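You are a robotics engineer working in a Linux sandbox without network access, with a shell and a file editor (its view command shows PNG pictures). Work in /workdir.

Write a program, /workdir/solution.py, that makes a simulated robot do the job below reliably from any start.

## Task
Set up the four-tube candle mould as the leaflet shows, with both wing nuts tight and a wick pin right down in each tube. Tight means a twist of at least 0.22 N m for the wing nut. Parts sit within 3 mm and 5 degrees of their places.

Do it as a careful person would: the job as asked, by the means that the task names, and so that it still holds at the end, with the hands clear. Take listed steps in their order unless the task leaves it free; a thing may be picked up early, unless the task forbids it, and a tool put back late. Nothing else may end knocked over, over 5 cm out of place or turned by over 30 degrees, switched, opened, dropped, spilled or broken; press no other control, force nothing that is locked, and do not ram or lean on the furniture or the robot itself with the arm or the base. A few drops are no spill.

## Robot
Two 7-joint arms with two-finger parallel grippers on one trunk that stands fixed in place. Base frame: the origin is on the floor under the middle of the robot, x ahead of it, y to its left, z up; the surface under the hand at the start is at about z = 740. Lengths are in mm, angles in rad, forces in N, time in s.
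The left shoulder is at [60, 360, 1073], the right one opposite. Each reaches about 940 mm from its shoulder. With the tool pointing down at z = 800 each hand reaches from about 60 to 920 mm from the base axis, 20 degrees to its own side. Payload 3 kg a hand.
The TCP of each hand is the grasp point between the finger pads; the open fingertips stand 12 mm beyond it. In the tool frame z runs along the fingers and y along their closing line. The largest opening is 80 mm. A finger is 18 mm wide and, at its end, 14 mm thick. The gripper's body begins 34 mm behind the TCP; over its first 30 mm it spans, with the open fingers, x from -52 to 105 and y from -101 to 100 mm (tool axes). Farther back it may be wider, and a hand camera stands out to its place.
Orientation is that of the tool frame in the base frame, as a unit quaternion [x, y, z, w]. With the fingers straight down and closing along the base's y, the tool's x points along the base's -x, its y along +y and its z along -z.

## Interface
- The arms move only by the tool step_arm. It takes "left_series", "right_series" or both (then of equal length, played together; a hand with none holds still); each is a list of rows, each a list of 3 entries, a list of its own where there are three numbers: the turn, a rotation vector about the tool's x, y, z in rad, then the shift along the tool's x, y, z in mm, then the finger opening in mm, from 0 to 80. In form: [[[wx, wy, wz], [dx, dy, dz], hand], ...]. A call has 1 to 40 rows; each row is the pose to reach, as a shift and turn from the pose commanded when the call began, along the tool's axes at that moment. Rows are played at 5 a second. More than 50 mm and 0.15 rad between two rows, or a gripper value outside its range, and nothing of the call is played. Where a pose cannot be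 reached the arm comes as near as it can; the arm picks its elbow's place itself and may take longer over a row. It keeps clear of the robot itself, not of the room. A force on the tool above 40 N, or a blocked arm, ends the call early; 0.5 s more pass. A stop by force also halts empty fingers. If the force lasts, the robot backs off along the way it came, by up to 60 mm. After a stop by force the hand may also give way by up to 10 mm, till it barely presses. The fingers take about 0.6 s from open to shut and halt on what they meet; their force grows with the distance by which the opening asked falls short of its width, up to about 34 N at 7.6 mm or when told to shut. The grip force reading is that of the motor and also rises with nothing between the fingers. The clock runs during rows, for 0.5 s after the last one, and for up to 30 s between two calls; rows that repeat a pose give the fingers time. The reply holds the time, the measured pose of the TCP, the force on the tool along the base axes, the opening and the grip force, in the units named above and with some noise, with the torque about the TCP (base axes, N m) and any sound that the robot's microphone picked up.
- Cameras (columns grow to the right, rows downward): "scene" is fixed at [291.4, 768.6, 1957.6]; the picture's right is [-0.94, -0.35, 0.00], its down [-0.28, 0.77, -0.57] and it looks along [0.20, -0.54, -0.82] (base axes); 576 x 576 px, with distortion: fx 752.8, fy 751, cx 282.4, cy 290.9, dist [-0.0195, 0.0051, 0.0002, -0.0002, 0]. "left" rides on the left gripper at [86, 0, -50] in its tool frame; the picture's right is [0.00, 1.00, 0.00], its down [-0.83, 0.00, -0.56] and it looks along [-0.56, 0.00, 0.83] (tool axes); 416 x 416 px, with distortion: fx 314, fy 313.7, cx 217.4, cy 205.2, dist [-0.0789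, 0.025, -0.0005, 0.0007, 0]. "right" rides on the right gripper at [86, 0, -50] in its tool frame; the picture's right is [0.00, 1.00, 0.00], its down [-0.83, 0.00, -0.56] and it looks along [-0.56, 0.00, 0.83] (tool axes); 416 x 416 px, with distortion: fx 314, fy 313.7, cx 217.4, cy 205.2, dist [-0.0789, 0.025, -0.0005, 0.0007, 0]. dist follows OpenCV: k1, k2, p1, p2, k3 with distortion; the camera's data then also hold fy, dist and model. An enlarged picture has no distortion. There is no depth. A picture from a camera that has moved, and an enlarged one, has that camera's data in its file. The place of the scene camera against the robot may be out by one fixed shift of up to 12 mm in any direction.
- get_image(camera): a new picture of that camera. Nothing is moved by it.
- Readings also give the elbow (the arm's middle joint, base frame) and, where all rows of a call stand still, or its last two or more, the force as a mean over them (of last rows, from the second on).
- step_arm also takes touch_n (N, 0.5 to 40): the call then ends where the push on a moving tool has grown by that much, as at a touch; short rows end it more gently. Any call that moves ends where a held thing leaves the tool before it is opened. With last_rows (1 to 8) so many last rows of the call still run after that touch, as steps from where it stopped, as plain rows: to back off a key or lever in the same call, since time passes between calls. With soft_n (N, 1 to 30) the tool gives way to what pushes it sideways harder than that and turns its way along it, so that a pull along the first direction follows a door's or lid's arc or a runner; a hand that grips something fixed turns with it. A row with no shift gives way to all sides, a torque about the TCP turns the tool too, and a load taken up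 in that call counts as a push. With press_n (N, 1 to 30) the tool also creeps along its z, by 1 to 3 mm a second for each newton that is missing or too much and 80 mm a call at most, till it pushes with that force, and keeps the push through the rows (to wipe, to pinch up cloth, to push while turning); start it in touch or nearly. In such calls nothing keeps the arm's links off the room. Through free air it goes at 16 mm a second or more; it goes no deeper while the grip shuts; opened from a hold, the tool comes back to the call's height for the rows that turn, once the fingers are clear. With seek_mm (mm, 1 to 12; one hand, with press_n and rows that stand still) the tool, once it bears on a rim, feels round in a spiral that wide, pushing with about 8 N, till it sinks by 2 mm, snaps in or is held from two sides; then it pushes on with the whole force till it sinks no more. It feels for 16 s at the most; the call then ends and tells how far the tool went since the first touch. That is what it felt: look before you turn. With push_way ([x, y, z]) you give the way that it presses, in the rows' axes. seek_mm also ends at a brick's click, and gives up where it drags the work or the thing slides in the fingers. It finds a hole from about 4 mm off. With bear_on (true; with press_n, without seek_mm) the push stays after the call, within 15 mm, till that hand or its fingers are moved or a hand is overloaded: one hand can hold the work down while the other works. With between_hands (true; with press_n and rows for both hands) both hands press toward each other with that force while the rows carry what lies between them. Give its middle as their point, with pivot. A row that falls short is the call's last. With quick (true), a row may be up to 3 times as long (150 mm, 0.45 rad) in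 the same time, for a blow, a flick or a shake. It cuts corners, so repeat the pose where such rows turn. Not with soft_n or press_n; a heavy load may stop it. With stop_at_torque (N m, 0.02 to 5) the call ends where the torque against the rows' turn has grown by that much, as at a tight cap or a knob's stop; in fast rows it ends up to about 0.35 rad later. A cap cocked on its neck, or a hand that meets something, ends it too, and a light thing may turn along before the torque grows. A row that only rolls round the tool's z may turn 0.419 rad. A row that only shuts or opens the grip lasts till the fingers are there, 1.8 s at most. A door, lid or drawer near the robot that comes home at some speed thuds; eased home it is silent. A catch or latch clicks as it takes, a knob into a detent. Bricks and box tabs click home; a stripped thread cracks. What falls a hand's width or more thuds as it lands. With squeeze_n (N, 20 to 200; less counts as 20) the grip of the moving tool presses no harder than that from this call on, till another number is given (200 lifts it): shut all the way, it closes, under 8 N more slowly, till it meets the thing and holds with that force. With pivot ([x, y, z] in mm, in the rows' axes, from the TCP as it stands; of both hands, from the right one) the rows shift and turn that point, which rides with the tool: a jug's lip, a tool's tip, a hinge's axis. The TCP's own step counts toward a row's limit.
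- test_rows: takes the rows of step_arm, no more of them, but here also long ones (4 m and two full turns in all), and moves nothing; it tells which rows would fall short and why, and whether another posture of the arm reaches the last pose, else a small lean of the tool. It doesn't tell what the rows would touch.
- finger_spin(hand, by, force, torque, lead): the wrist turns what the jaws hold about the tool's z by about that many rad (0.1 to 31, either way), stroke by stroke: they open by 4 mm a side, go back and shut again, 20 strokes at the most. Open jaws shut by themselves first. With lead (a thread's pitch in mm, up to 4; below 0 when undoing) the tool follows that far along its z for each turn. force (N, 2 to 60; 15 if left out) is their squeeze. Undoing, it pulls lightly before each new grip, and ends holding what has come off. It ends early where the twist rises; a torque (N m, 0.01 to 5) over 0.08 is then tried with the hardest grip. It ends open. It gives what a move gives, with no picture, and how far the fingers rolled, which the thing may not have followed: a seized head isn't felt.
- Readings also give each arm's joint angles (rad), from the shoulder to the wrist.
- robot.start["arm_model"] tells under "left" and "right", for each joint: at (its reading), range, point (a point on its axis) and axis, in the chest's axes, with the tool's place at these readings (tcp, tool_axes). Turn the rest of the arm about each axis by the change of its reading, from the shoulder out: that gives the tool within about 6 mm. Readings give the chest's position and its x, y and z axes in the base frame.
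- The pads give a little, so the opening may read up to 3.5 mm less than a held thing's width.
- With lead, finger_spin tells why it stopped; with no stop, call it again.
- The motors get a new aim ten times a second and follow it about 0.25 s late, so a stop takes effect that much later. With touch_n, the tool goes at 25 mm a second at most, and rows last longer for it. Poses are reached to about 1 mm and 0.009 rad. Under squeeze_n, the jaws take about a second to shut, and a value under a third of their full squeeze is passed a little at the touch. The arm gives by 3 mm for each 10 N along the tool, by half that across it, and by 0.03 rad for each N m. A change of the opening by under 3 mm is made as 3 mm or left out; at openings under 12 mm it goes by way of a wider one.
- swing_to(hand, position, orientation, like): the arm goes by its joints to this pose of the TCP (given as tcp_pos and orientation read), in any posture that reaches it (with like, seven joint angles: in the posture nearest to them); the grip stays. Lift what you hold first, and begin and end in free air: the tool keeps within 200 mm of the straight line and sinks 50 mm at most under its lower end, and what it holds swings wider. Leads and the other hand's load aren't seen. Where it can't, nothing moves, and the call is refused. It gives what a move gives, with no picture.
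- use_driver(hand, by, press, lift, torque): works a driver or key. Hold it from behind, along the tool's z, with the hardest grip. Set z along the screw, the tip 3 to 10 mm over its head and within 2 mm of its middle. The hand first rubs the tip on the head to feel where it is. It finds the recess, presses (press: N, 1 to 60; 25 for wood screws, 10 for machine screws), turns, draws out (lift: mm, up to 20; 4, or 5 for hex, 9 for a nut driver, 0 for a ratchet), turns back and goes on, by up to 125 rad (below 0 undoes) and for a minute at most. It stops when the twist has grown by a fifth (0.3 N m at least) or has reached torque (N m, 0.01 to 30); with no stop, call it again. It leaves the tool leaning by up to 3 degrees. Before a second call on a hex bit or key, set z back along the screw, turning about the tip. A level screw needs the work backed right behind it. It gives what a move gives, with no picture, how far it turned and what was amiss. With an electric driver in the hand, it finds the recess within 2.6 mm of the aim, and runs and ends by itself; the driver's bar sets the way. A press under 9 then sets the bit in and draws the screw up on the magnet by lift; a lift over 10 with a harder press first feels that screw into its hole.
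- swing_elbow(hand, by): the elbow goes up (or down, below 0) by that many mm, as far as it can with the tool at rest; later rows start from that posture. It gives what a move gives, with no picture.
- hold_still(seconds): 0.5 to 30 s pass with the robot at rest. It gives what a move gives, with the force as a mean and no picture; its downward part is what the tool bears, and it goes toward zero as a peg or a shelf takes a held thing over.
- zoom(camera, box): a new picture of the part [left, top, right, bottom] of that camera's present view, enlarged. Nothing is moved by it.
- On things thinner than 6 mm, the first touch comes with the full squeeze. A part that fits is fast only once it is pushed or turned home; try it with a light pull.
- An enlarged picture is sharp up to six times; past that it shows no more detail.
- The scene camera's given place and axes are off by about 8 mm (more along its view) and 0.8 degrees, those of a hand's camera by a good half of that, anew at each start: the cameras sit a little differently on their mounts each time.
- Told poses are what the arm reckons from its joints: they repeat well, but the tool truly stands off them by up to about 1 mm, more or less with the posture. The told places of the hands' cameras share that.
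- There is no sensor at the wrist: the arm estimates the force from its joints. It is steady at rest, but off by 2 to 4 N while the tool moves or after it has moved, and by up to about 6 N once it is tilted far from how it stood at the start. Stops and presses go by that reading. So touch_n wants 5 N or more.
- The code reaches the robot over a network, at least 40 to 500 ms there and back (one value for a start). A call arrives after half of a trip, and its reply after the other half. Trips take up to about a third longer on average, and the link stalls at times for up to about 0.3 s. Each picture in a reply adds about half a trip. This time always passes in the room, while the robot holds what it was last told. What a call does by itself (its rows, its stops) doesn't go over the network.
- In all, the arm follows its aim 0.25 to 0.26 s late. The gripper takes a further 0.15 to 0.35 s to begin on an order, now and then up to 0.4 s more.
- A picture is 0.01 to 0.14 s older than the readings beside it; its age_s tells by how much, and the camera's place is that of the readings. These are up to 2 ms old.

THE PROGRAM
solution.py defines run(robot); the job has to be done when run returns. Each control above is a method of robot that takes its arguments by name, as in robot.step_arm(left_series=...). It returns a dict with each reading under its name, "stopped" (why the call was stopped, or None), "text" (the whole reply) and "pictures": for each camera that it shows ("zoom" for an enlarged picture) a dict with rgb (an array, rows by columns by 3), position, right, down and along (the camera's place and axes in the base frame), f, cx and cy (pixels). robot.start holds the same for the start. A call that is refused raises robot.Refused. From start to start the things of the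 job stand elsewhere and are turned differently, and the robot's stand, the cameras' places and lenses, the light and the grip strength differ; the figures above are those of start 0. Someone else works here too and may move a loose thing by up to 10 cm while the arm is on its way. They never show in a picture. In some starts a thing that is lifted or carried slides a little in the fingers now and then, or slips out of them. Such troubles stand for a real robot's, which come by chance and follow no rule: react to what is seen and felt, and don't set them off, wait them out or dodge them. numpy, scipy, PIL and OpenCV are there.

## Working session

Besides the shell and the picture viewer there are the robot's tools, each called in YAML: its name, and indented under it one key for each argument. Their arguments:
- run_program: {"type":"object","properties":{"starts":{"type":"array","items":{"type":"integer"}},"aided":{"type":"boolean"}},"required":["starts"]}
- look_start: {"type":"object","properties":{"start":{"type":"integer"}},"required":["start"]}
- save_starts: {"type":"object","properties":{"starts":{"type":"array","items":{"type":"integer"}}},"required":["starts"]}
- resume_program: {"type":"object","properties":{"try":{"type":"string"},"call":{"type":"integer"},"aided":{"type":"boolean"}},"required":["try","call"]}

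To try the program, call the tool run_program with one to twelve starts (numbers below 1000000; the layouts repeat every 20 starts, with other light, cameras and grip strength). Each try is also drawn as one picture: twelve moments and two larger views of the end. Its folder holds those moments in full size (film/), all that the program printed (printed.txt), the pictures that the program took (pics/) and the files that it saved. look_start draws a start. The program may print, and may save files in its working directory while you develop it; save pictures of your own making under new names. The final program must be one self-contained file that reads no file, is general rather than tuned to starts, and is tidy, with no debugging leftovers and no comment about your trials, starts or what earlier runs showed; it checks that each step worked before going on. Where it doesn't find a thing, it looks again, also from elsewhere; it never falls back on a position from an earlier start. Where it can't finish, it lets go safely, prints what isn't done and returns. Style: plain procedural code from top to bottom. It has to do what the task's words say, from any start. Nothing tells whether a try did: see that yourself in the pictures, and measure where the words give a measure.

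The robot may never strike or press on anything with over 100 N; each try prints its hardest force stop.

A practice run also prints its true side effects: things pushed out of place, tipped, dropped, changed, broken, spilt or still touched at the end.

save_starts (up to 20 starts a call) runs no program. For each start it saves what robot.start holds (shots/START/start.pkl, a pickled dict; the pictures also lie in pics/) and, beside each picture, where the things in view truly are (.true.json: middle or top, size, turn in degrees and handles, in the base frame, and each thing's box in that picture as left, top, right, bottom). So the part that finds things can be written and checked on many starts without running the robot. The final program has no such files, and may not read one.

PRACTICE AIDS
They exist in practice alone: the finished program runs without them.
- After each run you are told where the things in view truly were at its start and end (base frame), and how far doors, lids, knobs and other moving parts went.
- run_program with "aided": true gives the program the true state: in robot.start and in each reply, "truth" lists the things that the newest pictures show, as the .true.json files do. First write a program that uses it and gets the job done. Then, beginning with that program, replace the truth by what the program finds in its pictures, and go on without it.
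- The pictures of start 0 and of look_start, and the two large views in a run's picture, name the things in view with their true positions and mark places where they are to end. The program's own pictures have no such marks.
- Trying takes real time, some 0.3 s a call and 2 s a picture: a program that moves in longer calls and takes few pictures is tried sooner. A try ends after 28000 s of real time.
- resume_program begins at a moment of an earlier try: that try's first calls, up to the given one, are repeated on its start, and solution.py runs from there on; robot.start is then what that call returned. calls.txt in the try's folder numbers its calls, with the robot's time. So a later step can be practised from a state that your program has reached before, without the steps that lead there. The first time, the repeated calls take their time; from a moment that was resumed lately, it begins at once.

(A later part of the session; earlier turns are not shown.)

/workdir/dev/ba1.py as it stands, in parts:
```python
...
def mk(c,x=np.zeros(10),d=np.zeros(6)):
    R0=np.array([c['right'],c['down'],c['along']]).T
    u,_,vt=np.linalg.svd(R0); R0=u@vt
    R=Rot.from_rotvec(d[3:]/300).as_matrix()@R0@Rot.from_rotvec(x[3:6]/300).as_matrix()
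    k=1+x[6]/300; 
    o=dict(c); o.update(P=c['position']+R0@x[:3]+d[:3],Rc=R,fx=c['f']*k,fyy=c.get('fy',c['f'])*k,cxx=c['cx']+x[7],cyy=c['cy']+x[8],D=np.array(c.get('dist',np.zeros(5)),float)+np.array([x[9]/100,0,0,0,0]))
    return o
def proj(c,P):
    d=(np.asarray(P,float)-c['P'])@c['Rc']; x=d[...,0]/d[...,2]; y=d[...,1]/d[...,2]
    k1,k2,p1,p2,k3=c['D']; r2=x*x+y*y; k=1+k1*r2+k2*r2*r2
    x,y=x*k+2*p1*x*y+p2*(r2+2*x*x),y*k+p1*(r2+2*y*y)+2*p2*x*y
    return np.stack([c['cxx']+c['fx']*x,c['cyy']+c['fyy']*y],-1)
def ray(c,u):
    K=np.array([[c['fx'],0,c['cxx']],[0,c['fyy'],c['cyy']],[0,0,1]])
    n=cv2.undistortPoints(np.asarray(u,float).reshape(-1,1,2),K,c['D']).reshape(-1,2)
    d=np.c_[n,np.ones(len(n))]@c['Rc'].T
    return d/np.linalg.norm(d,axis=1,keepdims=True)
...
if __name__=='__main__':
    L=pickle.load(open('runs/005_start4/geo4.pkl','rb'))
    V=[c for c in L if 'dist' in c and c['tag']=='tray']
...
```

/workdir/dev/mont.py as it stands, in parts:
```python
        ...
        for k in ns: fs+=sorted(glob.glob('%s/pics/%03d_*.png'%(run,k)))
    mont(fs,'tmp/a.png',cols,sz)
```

```bash
cd /workdir; cat > dev/meas.py <<'E'
import sys; sys.path.insert(0,'dev')
from ba1 import *
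from scipy.optimize import minimize
L=pickle.load(open('runs/005_start4/geo4.pkl','rb'))
X=np.r_[-4.562,-0.916,9.835,2.715,1.507,0.174,0,0,0,0]
def V(tag,zoom=True): return [mk(c,X) for c in L if c['tag']==tag and c['hand']=='right' and (('dist' not in c)==zoom)]
def tile(ims,cols,out='tmp/a.png'):
    h=max(i.shape[0] for i in ims); w=max(i.shape[1] for i in ims); rows=(len(ims)+cols-1)//cols
    M=np.zeros((h*rows,w*cols,3),np.uint8)
    for j,i in enumerate(ims): M[(j//cols)*h:(j//cols)*h+i.shape[0],(j%cols)*w:(j%cols)*w+i.shape[1]]=i
    cv2.imwrite(out,M[...,::-1])
def plane(c,O,e1,e2,r1,r2,s,grid=10):
    a=np.arange(r1[0],r1[1],s); b=np.arange(r2[0],r2[1],s); A,B=np.meshgrid(a,b)
    u=proj(c,np.array(O)+A[...,None]*np.array(e1)+B[...,None]*np.array(e2)).astype(np.float32)
    im=cv2.remap(c['rgb'],u[...,0],u[...,1],cv2.INTER_CUBIC)
    for v in np.arange(np.ceil(r1[0]/grid)*grid,r1[1],grid):
        i=int(round((v-r1[0])/s)); cv2.line(im,(i,0),(i,8),(255,255,0)); cv2.putText(im,'%g'%v,(i-8,20),0,.35,(255,255,0))
        for w in np.arange(np.ceil(r2[0]/grid)*grid,r2[1],grid): cv2.circle(im,(i,int(round((w-r2[0])/s))),1,(255,0,255),-1)
    for v in np.arange(np.ceil(r2[0]/grid)*grid,r2[1],grid):
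        i=int(round((v-r2[0])/s)); cv2.line(im,(0,i),(8,i),(255,255,0)); cv2.putText(im,'%g'%v,(10,i+4),0,.35,(255,255,0))
    return im
def tri(cs,us):
    A=np.zeros((3,3));b=np.zeros(3)
    for c,u in zip(cs,us):
        d=ray(c,u)[0]; M=np.eye(3)-np.outer(d,d); A+=M; b+=M@c['P']
    return np.linalg.solve(A,b)
E
python3 - <<'E'
import sys; sys.path.insert(0,'dev')
from meas import *
tile([c['rgb'] for c in V('stud')+V('recess')],4)
E
```

```text
(no output)
```

View /workdir/tmp/a.png

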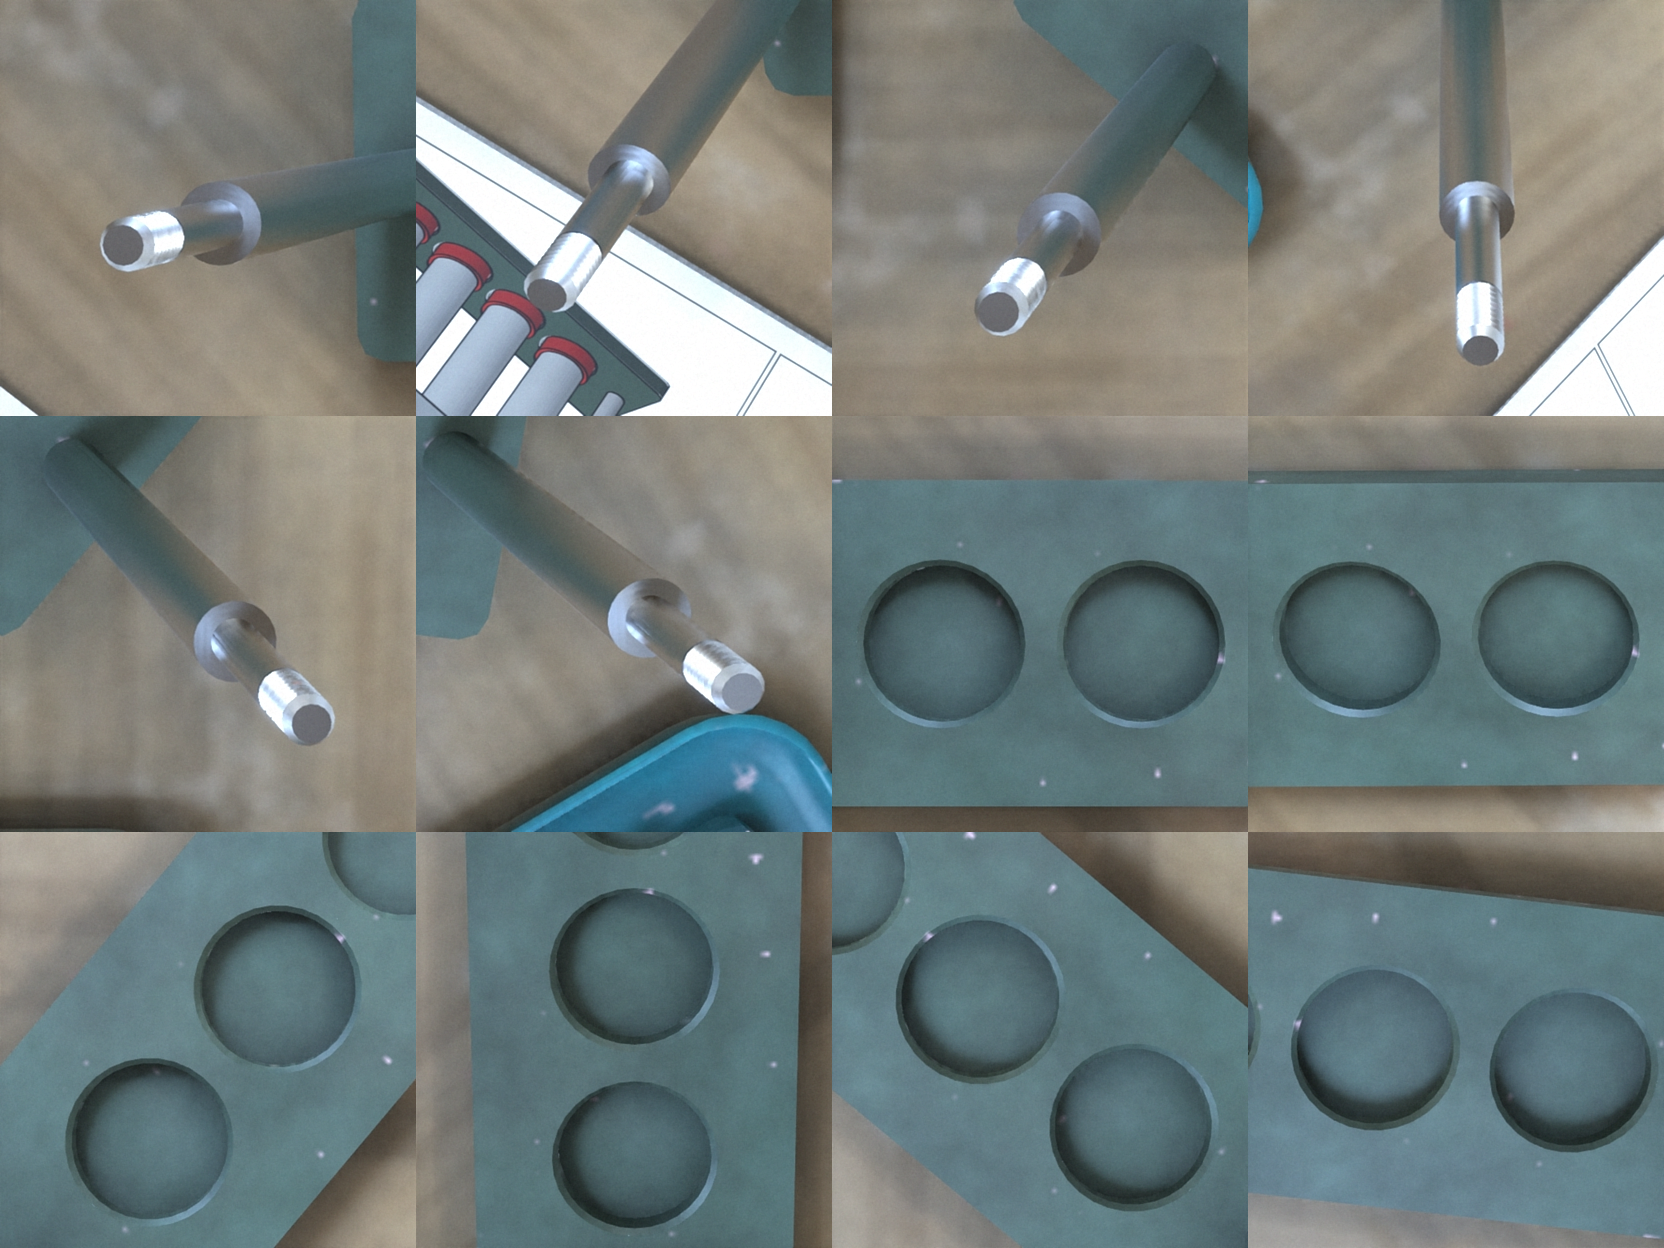

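```bash
cd /workdir; cat >> dev/meas.py <<'E'
def prep(c,s=0.8):
    if ('g',s) not in c: c[('g',s)]=cv2.GaussianBlur(c['rgb'].astype(np.float32),(0,0),s)
    return c[('g',s)]
from scipy.ndimage import map_coordinates
def samp(im,u): return np.stack([map_coordinates(im[...,k],[u[...,1],u[...,0]],order=1,mode='nearest') for k in range(3)],-1)
def escore(c,P,T,s=0.8):
    u=proj(c,P); t=proj(c,P+T*0.1)-u; t/=np.linalg.norm(t,axis=-1,keepdims=True)+1e-9; n=t[...,::-1]*[1,-1]
    im=prep(c,s); g=np.linalg.norm(samp(im,u+n*.7)-samp(im,u-n*.7),axis=-1)
    ok=((u>1)&(u<414)).all(-1)
    return np.sqrt(g+1)*ok
def circ(x,y,z,r,n=90):
    a=np.arange(n)*2*np.pi/n
    return np.c_[x+r*np.cos(a),y+r*np.sin(a),z+0*a],np.c_[-np.sin(a),np.cos(a),0*a]
def fitc(cs,p0,ss=(2,0.8)):
    p=np.array(p0,float)
    for s in ss:
        f=lambda p:-sum(escore(c,*circ(*p),s).mean() for c in cs)
        p=minimize(f,p,method='Nelder-Mead',options=dict(initial_simplex=p+np.r_[np.zeros((1,4)),np.eye(4)*0.3],xatol=.01)).x
    return p,-f(p)/len(cs)
def scanrz(cs,x,y,rs,zs,k=6):
    M=np.array([[np.mean([escore(c,*circ(x,y,z,r,60)).mean() for c in cs]) for r in rs] for z in zs])
    from scipy.ndimage import maximum_filter
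    I=np.argwhere(M==maximum_filter(M,5)); I=sorted(I,key=lambda i:-M[tuple(i)])[:k]
    for i,j in I: print('   z %.2f r %.2f score %.2f'%(zs[i],rs[j],M[i,j]))
E
python3 - <<'E'
import sys; sys.path.insert(0,'dev')
from meas import *
cs=V('stud')
t=tri(cs,[(122,244),(129,293),(166,312),(232,350),(311,307),(326,275)]); print(t)
s=tri(cs,[(220,223),(212,181),(226,234),(229,215),(235,225),(233,201)]); print(s)
p,_=fitc(cs,[*t,3]); print(p); print(fitc(cs,[*s,7]))
scanrz(cs,p[0],p[1],np.arange(2,9,.15),np.arange(860,905,.3))
F=np.array([480,19,756.]); a=np.array([np.cos(np.radians(-40)),np.sin(np.radians(-40)),0]); b=np.cross([0,0,1],a)
cs=V('recess')
for d in (26,78):
    p,sc=fitc(cs,[*(F+a*d)[:2],754,21],(4,2,.8)); print(p,sc,(p[:3]-F)@a,(p[:3]-F)@b)
    scanrz(cs,p[0],p[1],np.arange(19,24,.15),np.arange(742,760,.3))
print((t-F)@a,(t-F)@b)
cs=V('frame')
tile([plane(cs[i],[480,19,754],a,b,(-150,150),(-55,55),.2) for i in (0,3)],1)
E
```

```text
[576.051 -60.935 903.735]
[575.855 -60.733 869.609]
[576.377 -60.899 903.599   2.98 ]
(array([575.821, -60.54 , 869.915,   6.923]), np.float32(3.9489906))
   z 903.50 r 3.05 score 5.31
   z 891.80 r 3.95 score 4.75
   z 890.60 r 3.65 score 4.50
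   z 902.30 r 3.95 score 4.10
   z 888.50 r 2.15 score 3.93
   z 868.70 r 6.95 score 3.77
[499.494   2.204 752.251  21.098] 4.6351333 25.730116662305235 -0.33612996040798854
   z 752.20 r 21.10 score 4.63
   z 757.30 r 21.10 score 3.85
   z 748.90 r 19.75 score 3.12
   z 751.30 r 19.75 score 2.97
[539.463 -31.168 752.616  21.021] 4.777324 77.79913015197248 -0.20877893292367847
   z 752.80 r 20.95 score 4.73
   z 755.80 r 21.55 score 3.74
   z 748.00 r 20.35 score 3.06
   z 749.20 r 19.75 score 2.94
   z 757.00 r 23.95 score 1.54
124.9606325264152 0.5060634449502671
```

View /workdir/tmp/a.png

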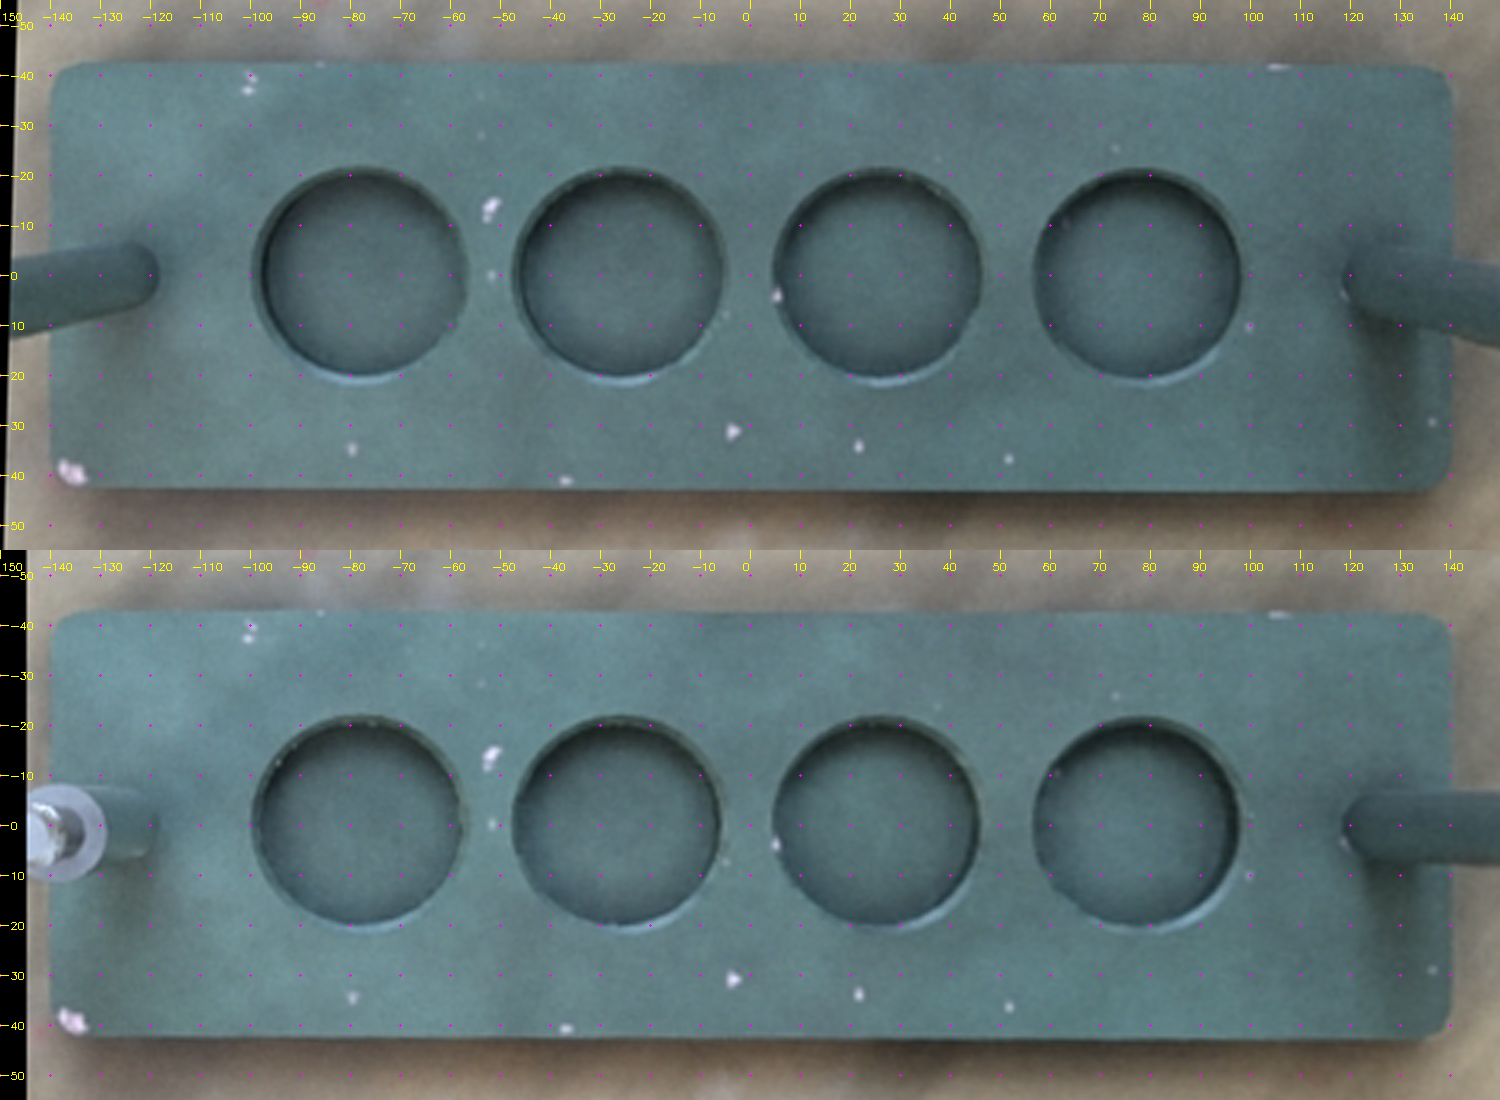

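```bash
cd /workdir; python3 - <<'E'
import sys; sys.path.insert(0,'dev')
from meas import *
tile([c['rgb'] for c in V('trough end')+V('nut')+V('pin')],5)
cs=V('trough')
for d in (-78,26,78):
    p,sc=fitc(cs,[453+d,-207,752,15.5],(2,.8)); print(p,sc)
scanrz(cs,p[0],p[1],np.arange(13,19,.15),np.arange(742,760,.3))
scanrz(V('trough end'),p[0],p[1],np.arange(13,19,.15),np.arange(742,760,.3))
cs=V('trough end')
p,sc=fitc(cs,[453+125,-207,752,5],(4,2,.8)); print(p,sc)
scanrz(cs,p[0],p[1],np.arange(3,8,.15),np.arange(742,760,.3))
cs=V('spacer')
p,sc=fitc(cs,[503,-283,761,9],(4,2,.8)); print('spacer',p,sc)
scanrz(cs,p[0],p[1],np.arange(3,10,.15),np.arange(742,765,.3))
E
```

```text
[ 374.786 -207.621  752.161   14.672] 10.582267
[ 478.7   -207.238  752.097   14.613] 9.754569
[ 530.836 -206.915  752.01    14.537] 9.640354
   z 751.90 r 14.50 score 9.63
   z 759.70 r 18.85 score 2.56
   z 753.10 r 14.80 score 5.05
   z 755.50 r 14.35 score 4.55
   z 744.10 r 13.30 score 2.35
   z 743.20 r 13.15 score 2.33
   z 758.80 r 18.25 score 1.46
   z 757.60 r 17.50 score 1.44
[ 577.704 -206.321  753.257    4.791] 5.8786
   z 753.40 r 4.80 score 5.85
   z 755.50 r 5.10 score 5.80
   z 756.40 r 4.20 score 4.40
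   z 747.40 r 3.15 score 3.21
   z 744.40 r 3.00 score 3.01
   z 743.50 r 3.90 score 2.83
spacer [ 503.6   -282.806  763.394    8.983] 6.7985086
   z 762.40 r 4.50 score 6.98
   z 763.30 r 9.00 score 6.78
   z 753.10 r 4.50 score 5.19
   z 749.80 r 9.45 score 4.87
   z 751.90 r 9.30 score 4.86
   z 747.70 r 4.65 score 4.51
```

View /workdir/tmp/a.png

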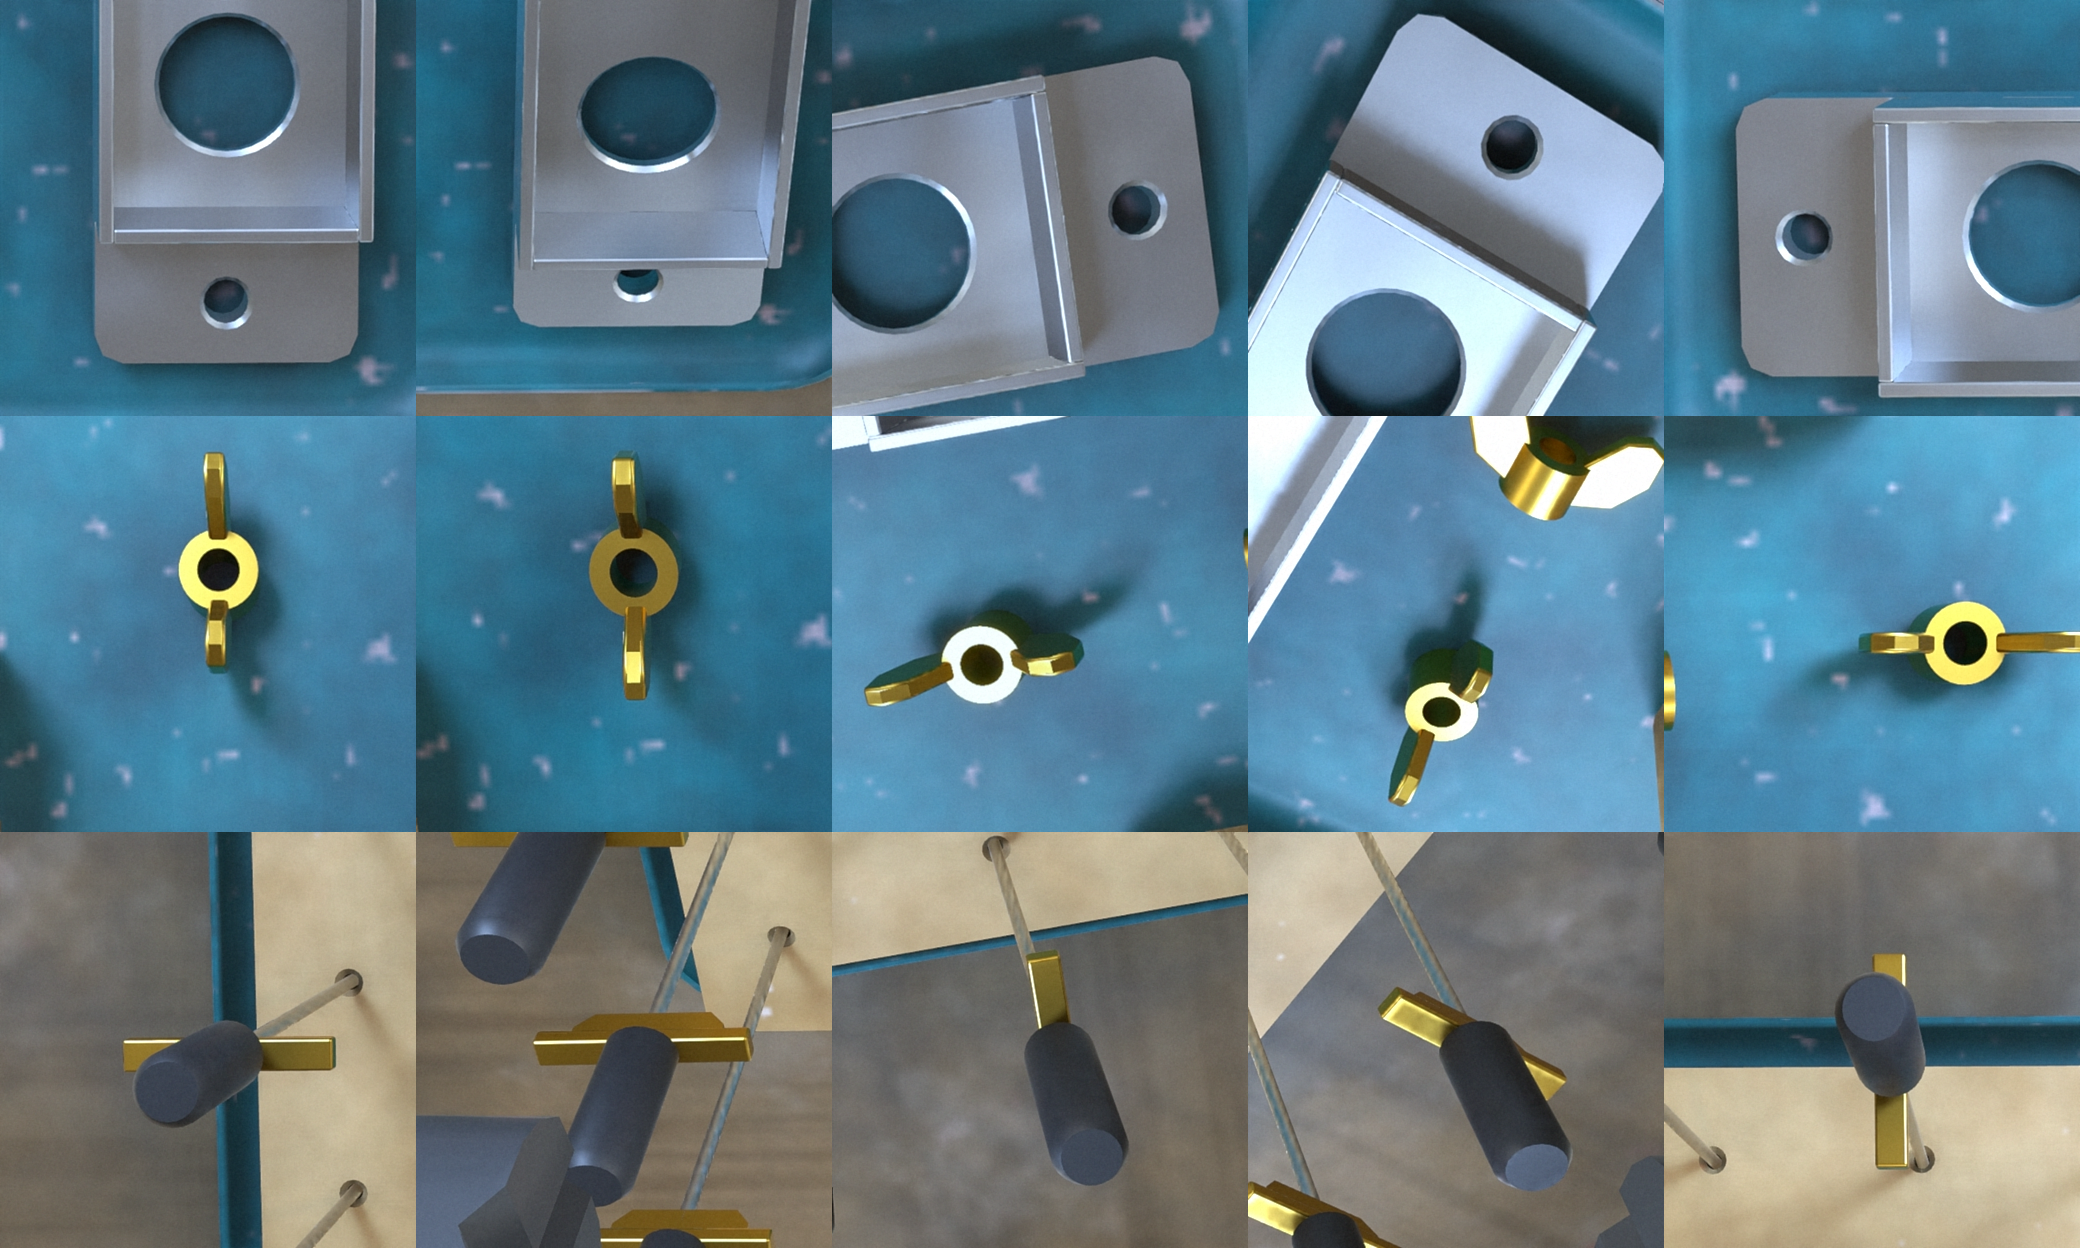

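```bash
cd /workdir; python3 - <<'E'
import sys; sys.path.insert(0,'dev')
from meas import *
full=None
for c in L:
    if c['hand']!='right': continue
    m=mk(c,X)
    if 'dist' in c: full=m; continue
    U=np.stack(np.meshgrid(np.arange(416.),np.arange(416.)),-1)
    d=np.stack([(U[...,0]-m['cxx'])/m['fx'],(U[...,1]-m['cyy'])/m['fx'],U[...,0]*0+1],-1)@full['Rc'].T
    u=proj(full,full['P']+d*300).astype(np.float32)
    a=cv2.remap(full['rgb'],u[...,0],u[...,1],cv2.INTER_CUBIC); k=m['fx']/314
    g=lambda i,s:cv2.GaussianBlur(cv2.cvtColor(i,cv2.COLOR_RGB2GRAY).astype(np.float32),(0,0),s)
    try:
        cc,W=cv2.findTransformECC(g(a,1),g(c['rgb'],k*.9),np.eye(2,3,dtype=np.float32),cv2.MOTION_AFFINE)
    except: continue
    sh=(W@[208,208,1]-208)/k
    ctr=u[208,208]
    print(c['tag'].ljust(10),'k %.2f'%k,'ctr',ctr.round(),'shift(px of full)',sh,'scale',np.sqrt(np.linalg.det(W[:,:2])).round(4),round(cc,3), 'dR',np.degrees(Rot.from_matrix(full['Rc'].T@m['Rc']).as_rotvec()))
E
```

```text
trough     k 1.70 ctr [252. 192.] shift(px of full) [0.197 0.123] scale 0.9989 0.988 dR [-0.006 -0.    -0.   ]
trough end k 5.82 ctr [251. 279.] shift(px of full) [0.392 0.138] scale 0.9964 0.887 dR [-0.011  0.003 -0.   ]
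spacer     k 5.90 ctr [191. 232.] shift(px of full) [0.359 0.306] scale 1.002 0.981 dR [-0.011  0.003 -0.   ]
nut        k 5.81 ctr [190. 121.] shift(px of full) [0.358 0.315] scale 0.9976 0.952 dR [-0.011  0.003  0.003]
pin        k 4.57 ctr [ 98. 250.] shift(px of full) [0.483 0.412] scale 0.999 0.986 dR [-0.017  0.006  0.003]
trough     k 1.58 ctr [256. 194.] shift(px of full) [0.068 0.296] scale 1.0005 0.988 dR [ 0.021  0.    -0.012]
trough end k 5.84 ctr [250. 270.] shift(px of full) [0.219 0.75 ] scale 0.9944 0.904 dR [ 0.026  0.    -0.015]
spacer     k 5.91 ctr [191. 231.] shift(px of full) [0.248 0.268] scale 0.9931 0.977 dR [ 0.033  0.    -0.015]
nut        k 5.34 ctr [184. 120.] shift(px of full) [0.315 0.376] scale 0.9967 0.95 dR [ 0.033  0.    -0.015]
pin        k 4.79 ctr [102. 308.] shift(px of full) [0.143 0.489] scale 1.0063 0.978 dR [ 0.04   0.    -0.015]
trough     k 1.57 ctr [229. 169.] shift(px of full) [0.176 0.214] scale 0.9995 0.988 dR [-0.005  0.006 -0.009]
trough     k 1.59 ctr [194. 169.] shift(px of full) [0.217 0.217] scale 0.999 0.988 dR [-0.003 -0.002 -0.012]
trough end k 5.83 ctr [289. 154.] shift(px of full) [0.475 0.557] scale 0.9962 0.931 dR [-0.003 -0.007 -0.018]
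spacer     k 5.91 ctr [248. 226.] shift(px of full) [0.241 0.301] scale 1.002 0.979 dR [-0.003 -0.006 -0.03 ]
nut        k 5.79 ctr [136. 246.] shift(px of full) [0.345 0.289] scale 0.9989 0.943 dR [-0.003 -0.006 -0.03 ]
pin        k 4.52 ctr [271. 340.] shift(px of full) [0.336 0.225] scale 0.9998 0.989 dR [-0.003 -0.006 -0.03 ]
trough     k 1.61 ctr [178. 200.] shift(px of full) [0.107 0.249] scale 0.9994 0.987 dR [ 0.004 -0.002 -0.006]
trough     k 1.60 ctr [176. 202.] shift(px of full) [0.088 0.181] scale 0.9989 0.99 dR [0.019 0.013 0.004]
trough end k 5.51 ctr [225. 120.] shift(px of full) [0.282 0.672] scale 0.9965 0.982 dR [ 0.029  0.014 -0.005]
spacer     k 5.91 ctr [255. 198.] shift(px of full) [0.102 0.26 ] scale 1.0037 0.96 dR [ 0.034  0.013 -0.007]
nut        k 5.83 ctr [199. 280.] shift(px of full) [0.263 0.611] scale 1.0069 0.952 dR [ 0.036  0.015 -0.007]
pin        k 4.64 ctr [336. 297.] shift(px of full) [0.203 0.264] scale 1.0022 0.975 dR [ 0.036  0.015 -0.003]
trough     k 1.59 ctr [175. 201.] shift(px of full) [0.293 0.209] scale 0.9988 0.985 dR [-0.006 -0.013 -0.002]
trough     k 1.56 ctr [195. 170.] shift(px of full) [0.061 0.227] scale 0.9997 0.991 dR [-0.011  0.005  0.011]
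trough     k 1.26 ctr [260. 185.] shift(px of full) [0.157 0.183] scale 0.9998 0.959 dR [-0.     0.003  0.011]
trough     k 1.64 ctr [251. 224.] shift(px of full) [-0.027  0.378] scale 1.0003 0.991 dR [-0.002 -0.     0.009]
trough     k 1.63 ctr [233. 242.] shift(px of full) [0.255 0.181] scale 0.9996 0.985 dR [-0.    -0.003  0.011]
trough end k 5.81 ctr [140. 241.] shift(px of full) [0.411 0.375] scale 0.9924 0.842 dR [-0.    -0.003  0.017]
spacer     k 5.91 ctr [190. 177.] shift(px of full) [0.521 0.422] scale 0.9964 0.984 dR [-0.    -0.004  0.023]
nut        k 5.80 ctr [307. 177.] shift(px of full) [0.278 0.423] scale 1.0013 0.931 dR [-0.    -0.004  0.023]
pin        k 4.06 ctr [180.  83.] shift(px of full) [0.216 0.37 ] scale 1.0025 0.991 dR [-0.    -0.004  0.023]
frame      k 1.81 ctr [216. 205.] shift(px of full) [-0.078  0.128] scale 1.0006 0.988 dR [-0.008  0.012 -0.006]
recess     k 5.03 ctr [179. 204.] shift(px of full) [0.227 0.115] scale 1.0028 0.968 dR [-0.018  0.018 -0.006]
stud       k 5.68 ctr [ 88. 213.] shift(px of full) [0.073 0.469] scale 1.0008 0.954 dR [-0.025  0.018 -0.006]
frame      k 1.79 ctr [217. 192.] shift(px of full) [0.071 0.289] scale 1.0014 0.991 dR [ 0.014 -0.004 -0.001]
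recess     k 4.97 ctr [180. 192.] shift(px of full) [0.374 0.461] scale 1.0037 0.953 dR [ 0.02  -0.009 -0.004]
stud       k 5.67 ctr [ 93. 244.] shift(px of full) [0.308 0.845] scale 0.9906 0.984 dR [ 0.025 -0.01  -0.004]
frame      k 1.81 ctr [217. 205.] shift(px of full) [-0.048  0.199] scale 0.9991 0.989 dR [-0.011  0.006 -0.006]
recess     k 5.03 ctr [193. 233.] shift(px of full) [0.096 0.123] scale 1.0006 0.974 dR [-0.017  0.011 -0.012]
stud       k 5.68 ctr [134. 304.] shift(px of full) [0.317 0.245] scale 1.0043 0.963 dR [-0.023  0.011 -0.017]
frame      k 1.82 ctr [217. 197.] shift(px of full) [0.113 0.191] scale 1.0009 0.988 dR [ 0.005 -0.003 -0.011]
recess     k 5.17 ctr [217. 232.] shift(px of full) [0.39  0.235] scale 1.0007 0.97 dR [ 0.013 -0.002 -0.017]
stud       k 5.68 ctr [217. 336.] shift(px of full) [0.22  0.416] scale 0.9964 0.98 dR [ 0.018  0.001 -0.022]
frame      k 1.82 ctr [217. 204.] shift(px of full) [0.087 0.317] scale 0.9995 0.988 dR [ 0.     0.003 -0.011]
recess     k 5.10 ctr [246. 228.] shift(px of full) [0.216 0.34 ] scale 1.0004 0.975 dR [-0.006  0.003 -0.017]
stud       k 5.71 ctr [313. 293.] shift(px of full) [0.102 0.357] scale 0.992 0.97 dR [-0.006  0.003 -0.023]
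frame      k 1.81 ctr [214. 198.] shift(px of full) [0.177 0.17 ] scale 1.0004 0.991 dR [ 0.005  0.005 -0.028]
recess     k 5.04 ctr [252. 203.] shift(px of full) [0.274 0.359] scale 1.002 0.962 dR [ 0.014  0.006 -0.041]
stud       k 5.70 ctr [339. 241.] shift(px of full) [0.471 0.341] scale 0.9908 0.961 dR [ 0.014  0.004 -0.049]
```

```bash
cd /workdir; sed -i "s/cxx=c\['cx'\]+x\[7\],cyy=c\['cy'\]+x\[8\]/cxx=c['cx']-.5+x[7],cyy=c['cy']-.5+x[8]/" dev/ba1.py; python3 dev/ba1.py | head -4 > tmp/o.txt; cat tmp/o.txt; python3 - <<'E'
import re
l=open('tmp/o.txt').read().split('\n')[3]; v=l[1:l.index(']')].split()
s=open('dev/meas.py').read(); s=re.sub(r'X=np.r_\[.*\]','X=np.r_['+','.join(v)+']',s); open('dev/meas.py','w').write(s)
import sys; sys.path.insert(0,'dev')
from meas import *
cs=V('stud'); p,_=fitc(cs,[576.3,-60.9,903.5,3]); print(p); scanrz(cs,p[0],p[1],np.arange(2,9,.15),np.arange(860,905,.3),4)
cs=V('recess'); p,sc=fitc(cs,[539.4,-31.1,752.6,21]); print(p); scanrz(cs,p[0],p[1],np.arange(19,24,.15),np.arange(742,760,.3),4)
cs=V('trough end')
p,sc=fitc(cs,[531,-207,752,14.5],(2,.8)); print(p,sc); scanrz(cs,p[0],p[1],np.arange(13,19,.15),np.arange(742,760,.3),3)
p,sc=fitc(cs,[453+125,-207,752,5],(4,2,.8)); print(p,sc); scanrz(cs,p[0],p[1],np.arange(3,8,.15),np.arange(742,760,.3),4)
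cs=V('spacer')
p,sc=fitc(cs,[503,-283,761,9],(4,2,.8)); print('spacer',p,sc); scanrz(cs,p[0],p[1],np.arange(3,10,.15),np.arange(752,765,.3),3)
cs=V('nut')
t=tri(cs,[(218,154),(217,157),(150,248),(193,295),(301,227)]); p,sc=fitc(cs,[*t,8]); print('nut',t,p); scanrz(cs,p[0],p[1],np.arange(3,10,.15),np.arange(744,765,.3),3)
N=p
cs=V('pin')
t=tri(cs,[(166,263),(77,127),(258,325),(288,335),(210,176)]); p,sc=fitc(cs,[*t,4.5]); print('pin',t,p)
print('hole',tri(cs,[(350,149),(365,104),(164,15)][:2]+[]) )
P=p
ims=[plane(cs[1],[P[0],P[1],0],[0,1,0],[0,0,1],(-25,25),(850,910),.125,5)]
cs=V('nut')
ims+=[plane(cs[3],[N[0],N[1]-1.7,0],[1,0,0],[0,0,1],(-25,25),(735,775),.125,5)]
cs=V('trough end')
ims+=[plane(cs[0],[453,-207,769],[1,0,0],[0,1,0],(60,145),(-35,35),.16,5)]
tile(ims,3)
E
```

```text
117 6.367521367521367
[-4.7   -1.011 10.167  3.099  1.161  1.439  0.     0.     0.     0.   ] 0.15057133101271347
105 6.0095238095238095
[-4.819 -1.052 10.381  3.082  1.263  0.514  0.     0.     0.     0.   ] 0.12246352986701936
[576.051 -61.255 902.596   2.966]
   z 902.60 r 2.90 score 6.31
   z 890.90 r 3.95 score 5.54
   z 901.10 r 3.95 score 4.85
   z 867.50 r 6.95 score 4.38
[538.767 -31.315 753.018  21.018]
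   z 753.10 r 20.95 score 4.54
   z 748.00 r 20.50 score 3.11
   z 755.50 r 19.60 score 3.08
   z 756.40 r 23.95 score 1.52
[ 531.003 -206.952  752.09    14.391] 6.3892255
   z 752.20 r 14.35 score 6.33
   z 753.40 r 15.40 score 5.50
   z 749.80 r 14.80 score 5.19
[ 577.984 -206.836  752.322    4.657] 7.5093627
   z 752.20 r 4.65 score 7.47
   z 753.40 r 5.70 score 5.99
   z 746.20 r 4.80 score 4.14
   z 745.60 r 3.15 score 3.24
spacer [ 503.225 -282.985  761.246    9.024] 9.714462
   z 760.10 r 4.50 score 9.92
   z 761.30 r 9.00 score 9.68
   z 753.50 r 4.05 score 4.96
nut [ 353.265 -283.481  756.02 ] [ 353.165 -283.6    756.02     8.088]
   z 756.00 r 4.20 score 11.06
   z 756.00 r 8.10 score 8.27
   z 752.70 r 5.10 score 4.79
pin [ 495.113 -367.461  876.043] [ 498.323 -367.678  874.705    2.47 ]
hole [ 487.702 -330.771  857.175]
```

View /workdir/tmp/a.png

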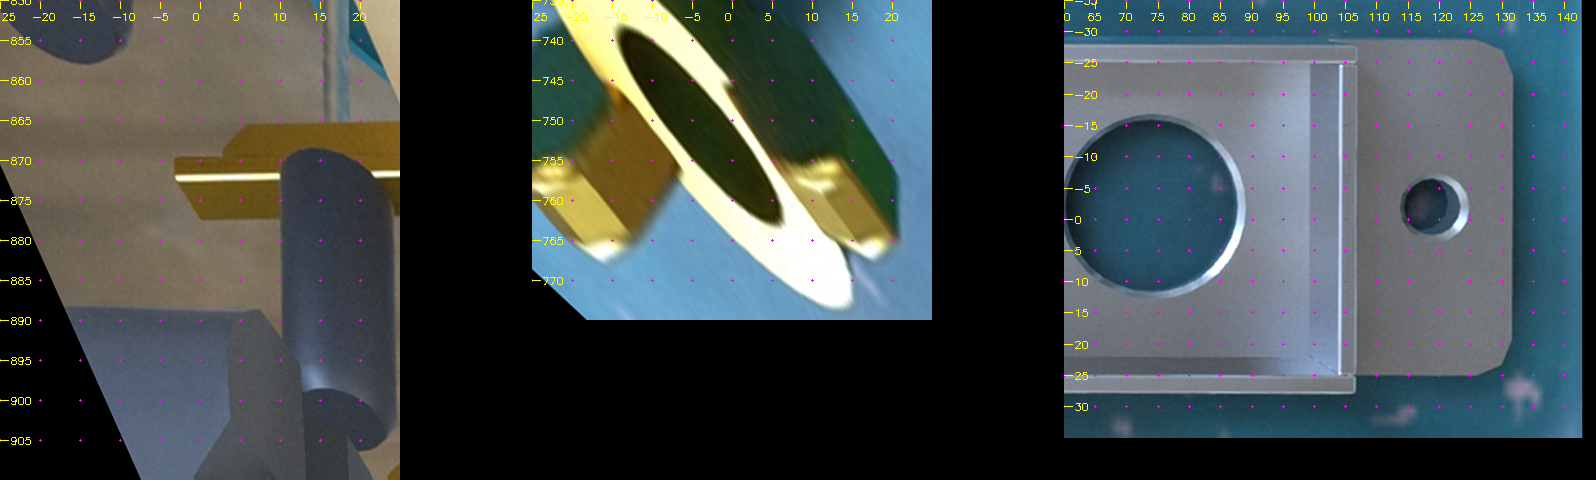

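```bash
cd /workdir; python3 - <<'E'
import sys; sys.path.insert(0,'dev')
from meas import *
cs=V('pin')
t=tri([cs[i] for i in (0,2,3,4)],[(166,263),(258,325),(288,335),(210,176)]); p,sc=fitc(cs,[*t,4.5]); print('pin',t,p)
print('hole',tri([cs[i] for i in (0,2,4)],[(350,149),(164,15),(257,328)]) )
P=p
ims=[plane(cs[1],[P[0]-2.5,P[1],0],[0,1,0],[0,0,1],(-25,25),(850,910),.125,5)]
import json; from PIL import Image
def ld(f):
    c=json.load(open(f+'.json')); c={k:np.array(v) if isinstance(v,list) else v for k,v in c.items()}; c['rgb']=np.array(Image.open(f+'.png').convert('RGB')); return mk(c,X)
a,b=ld('runs/004_start4/pics/018_zoom'),ld('runs/004_start4/pics/013_zoom')
print(tri([a,b],[(298,516-416-0),(320,318)]), tri([a,b],[(203,698-416),(20,205)]))
ims+=[plane(a,[415,-274,751],[0,1,0],[1,0,0],(-30,30),(-30,30),.125,5)]
ims+=[plane(b,[415,-274,751],[0,1,0],[1,0,0],(-30,30),(-30,30),.125,5)]
cs=V('tray',False)
ims+=[plane(cs[0],[0,0,784],[1,0,0],[0,1,0],(340,620),(-420,-140),.55,20),plane(cs[-1],[0,0,784],[1,0,0],[0,1,0],(340,620),(-420,-140),.55,20)]
tile(ims,3)
E
```

```text
pin [ 498.026 -350.437  902.83 ] [ 498.025 -350.364  902.799    4.976]
hole [ 499.611 -353.246  787.468]
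[ 431.221 -253.173  752.016] [ 432.745 -291.285  754.761]
```

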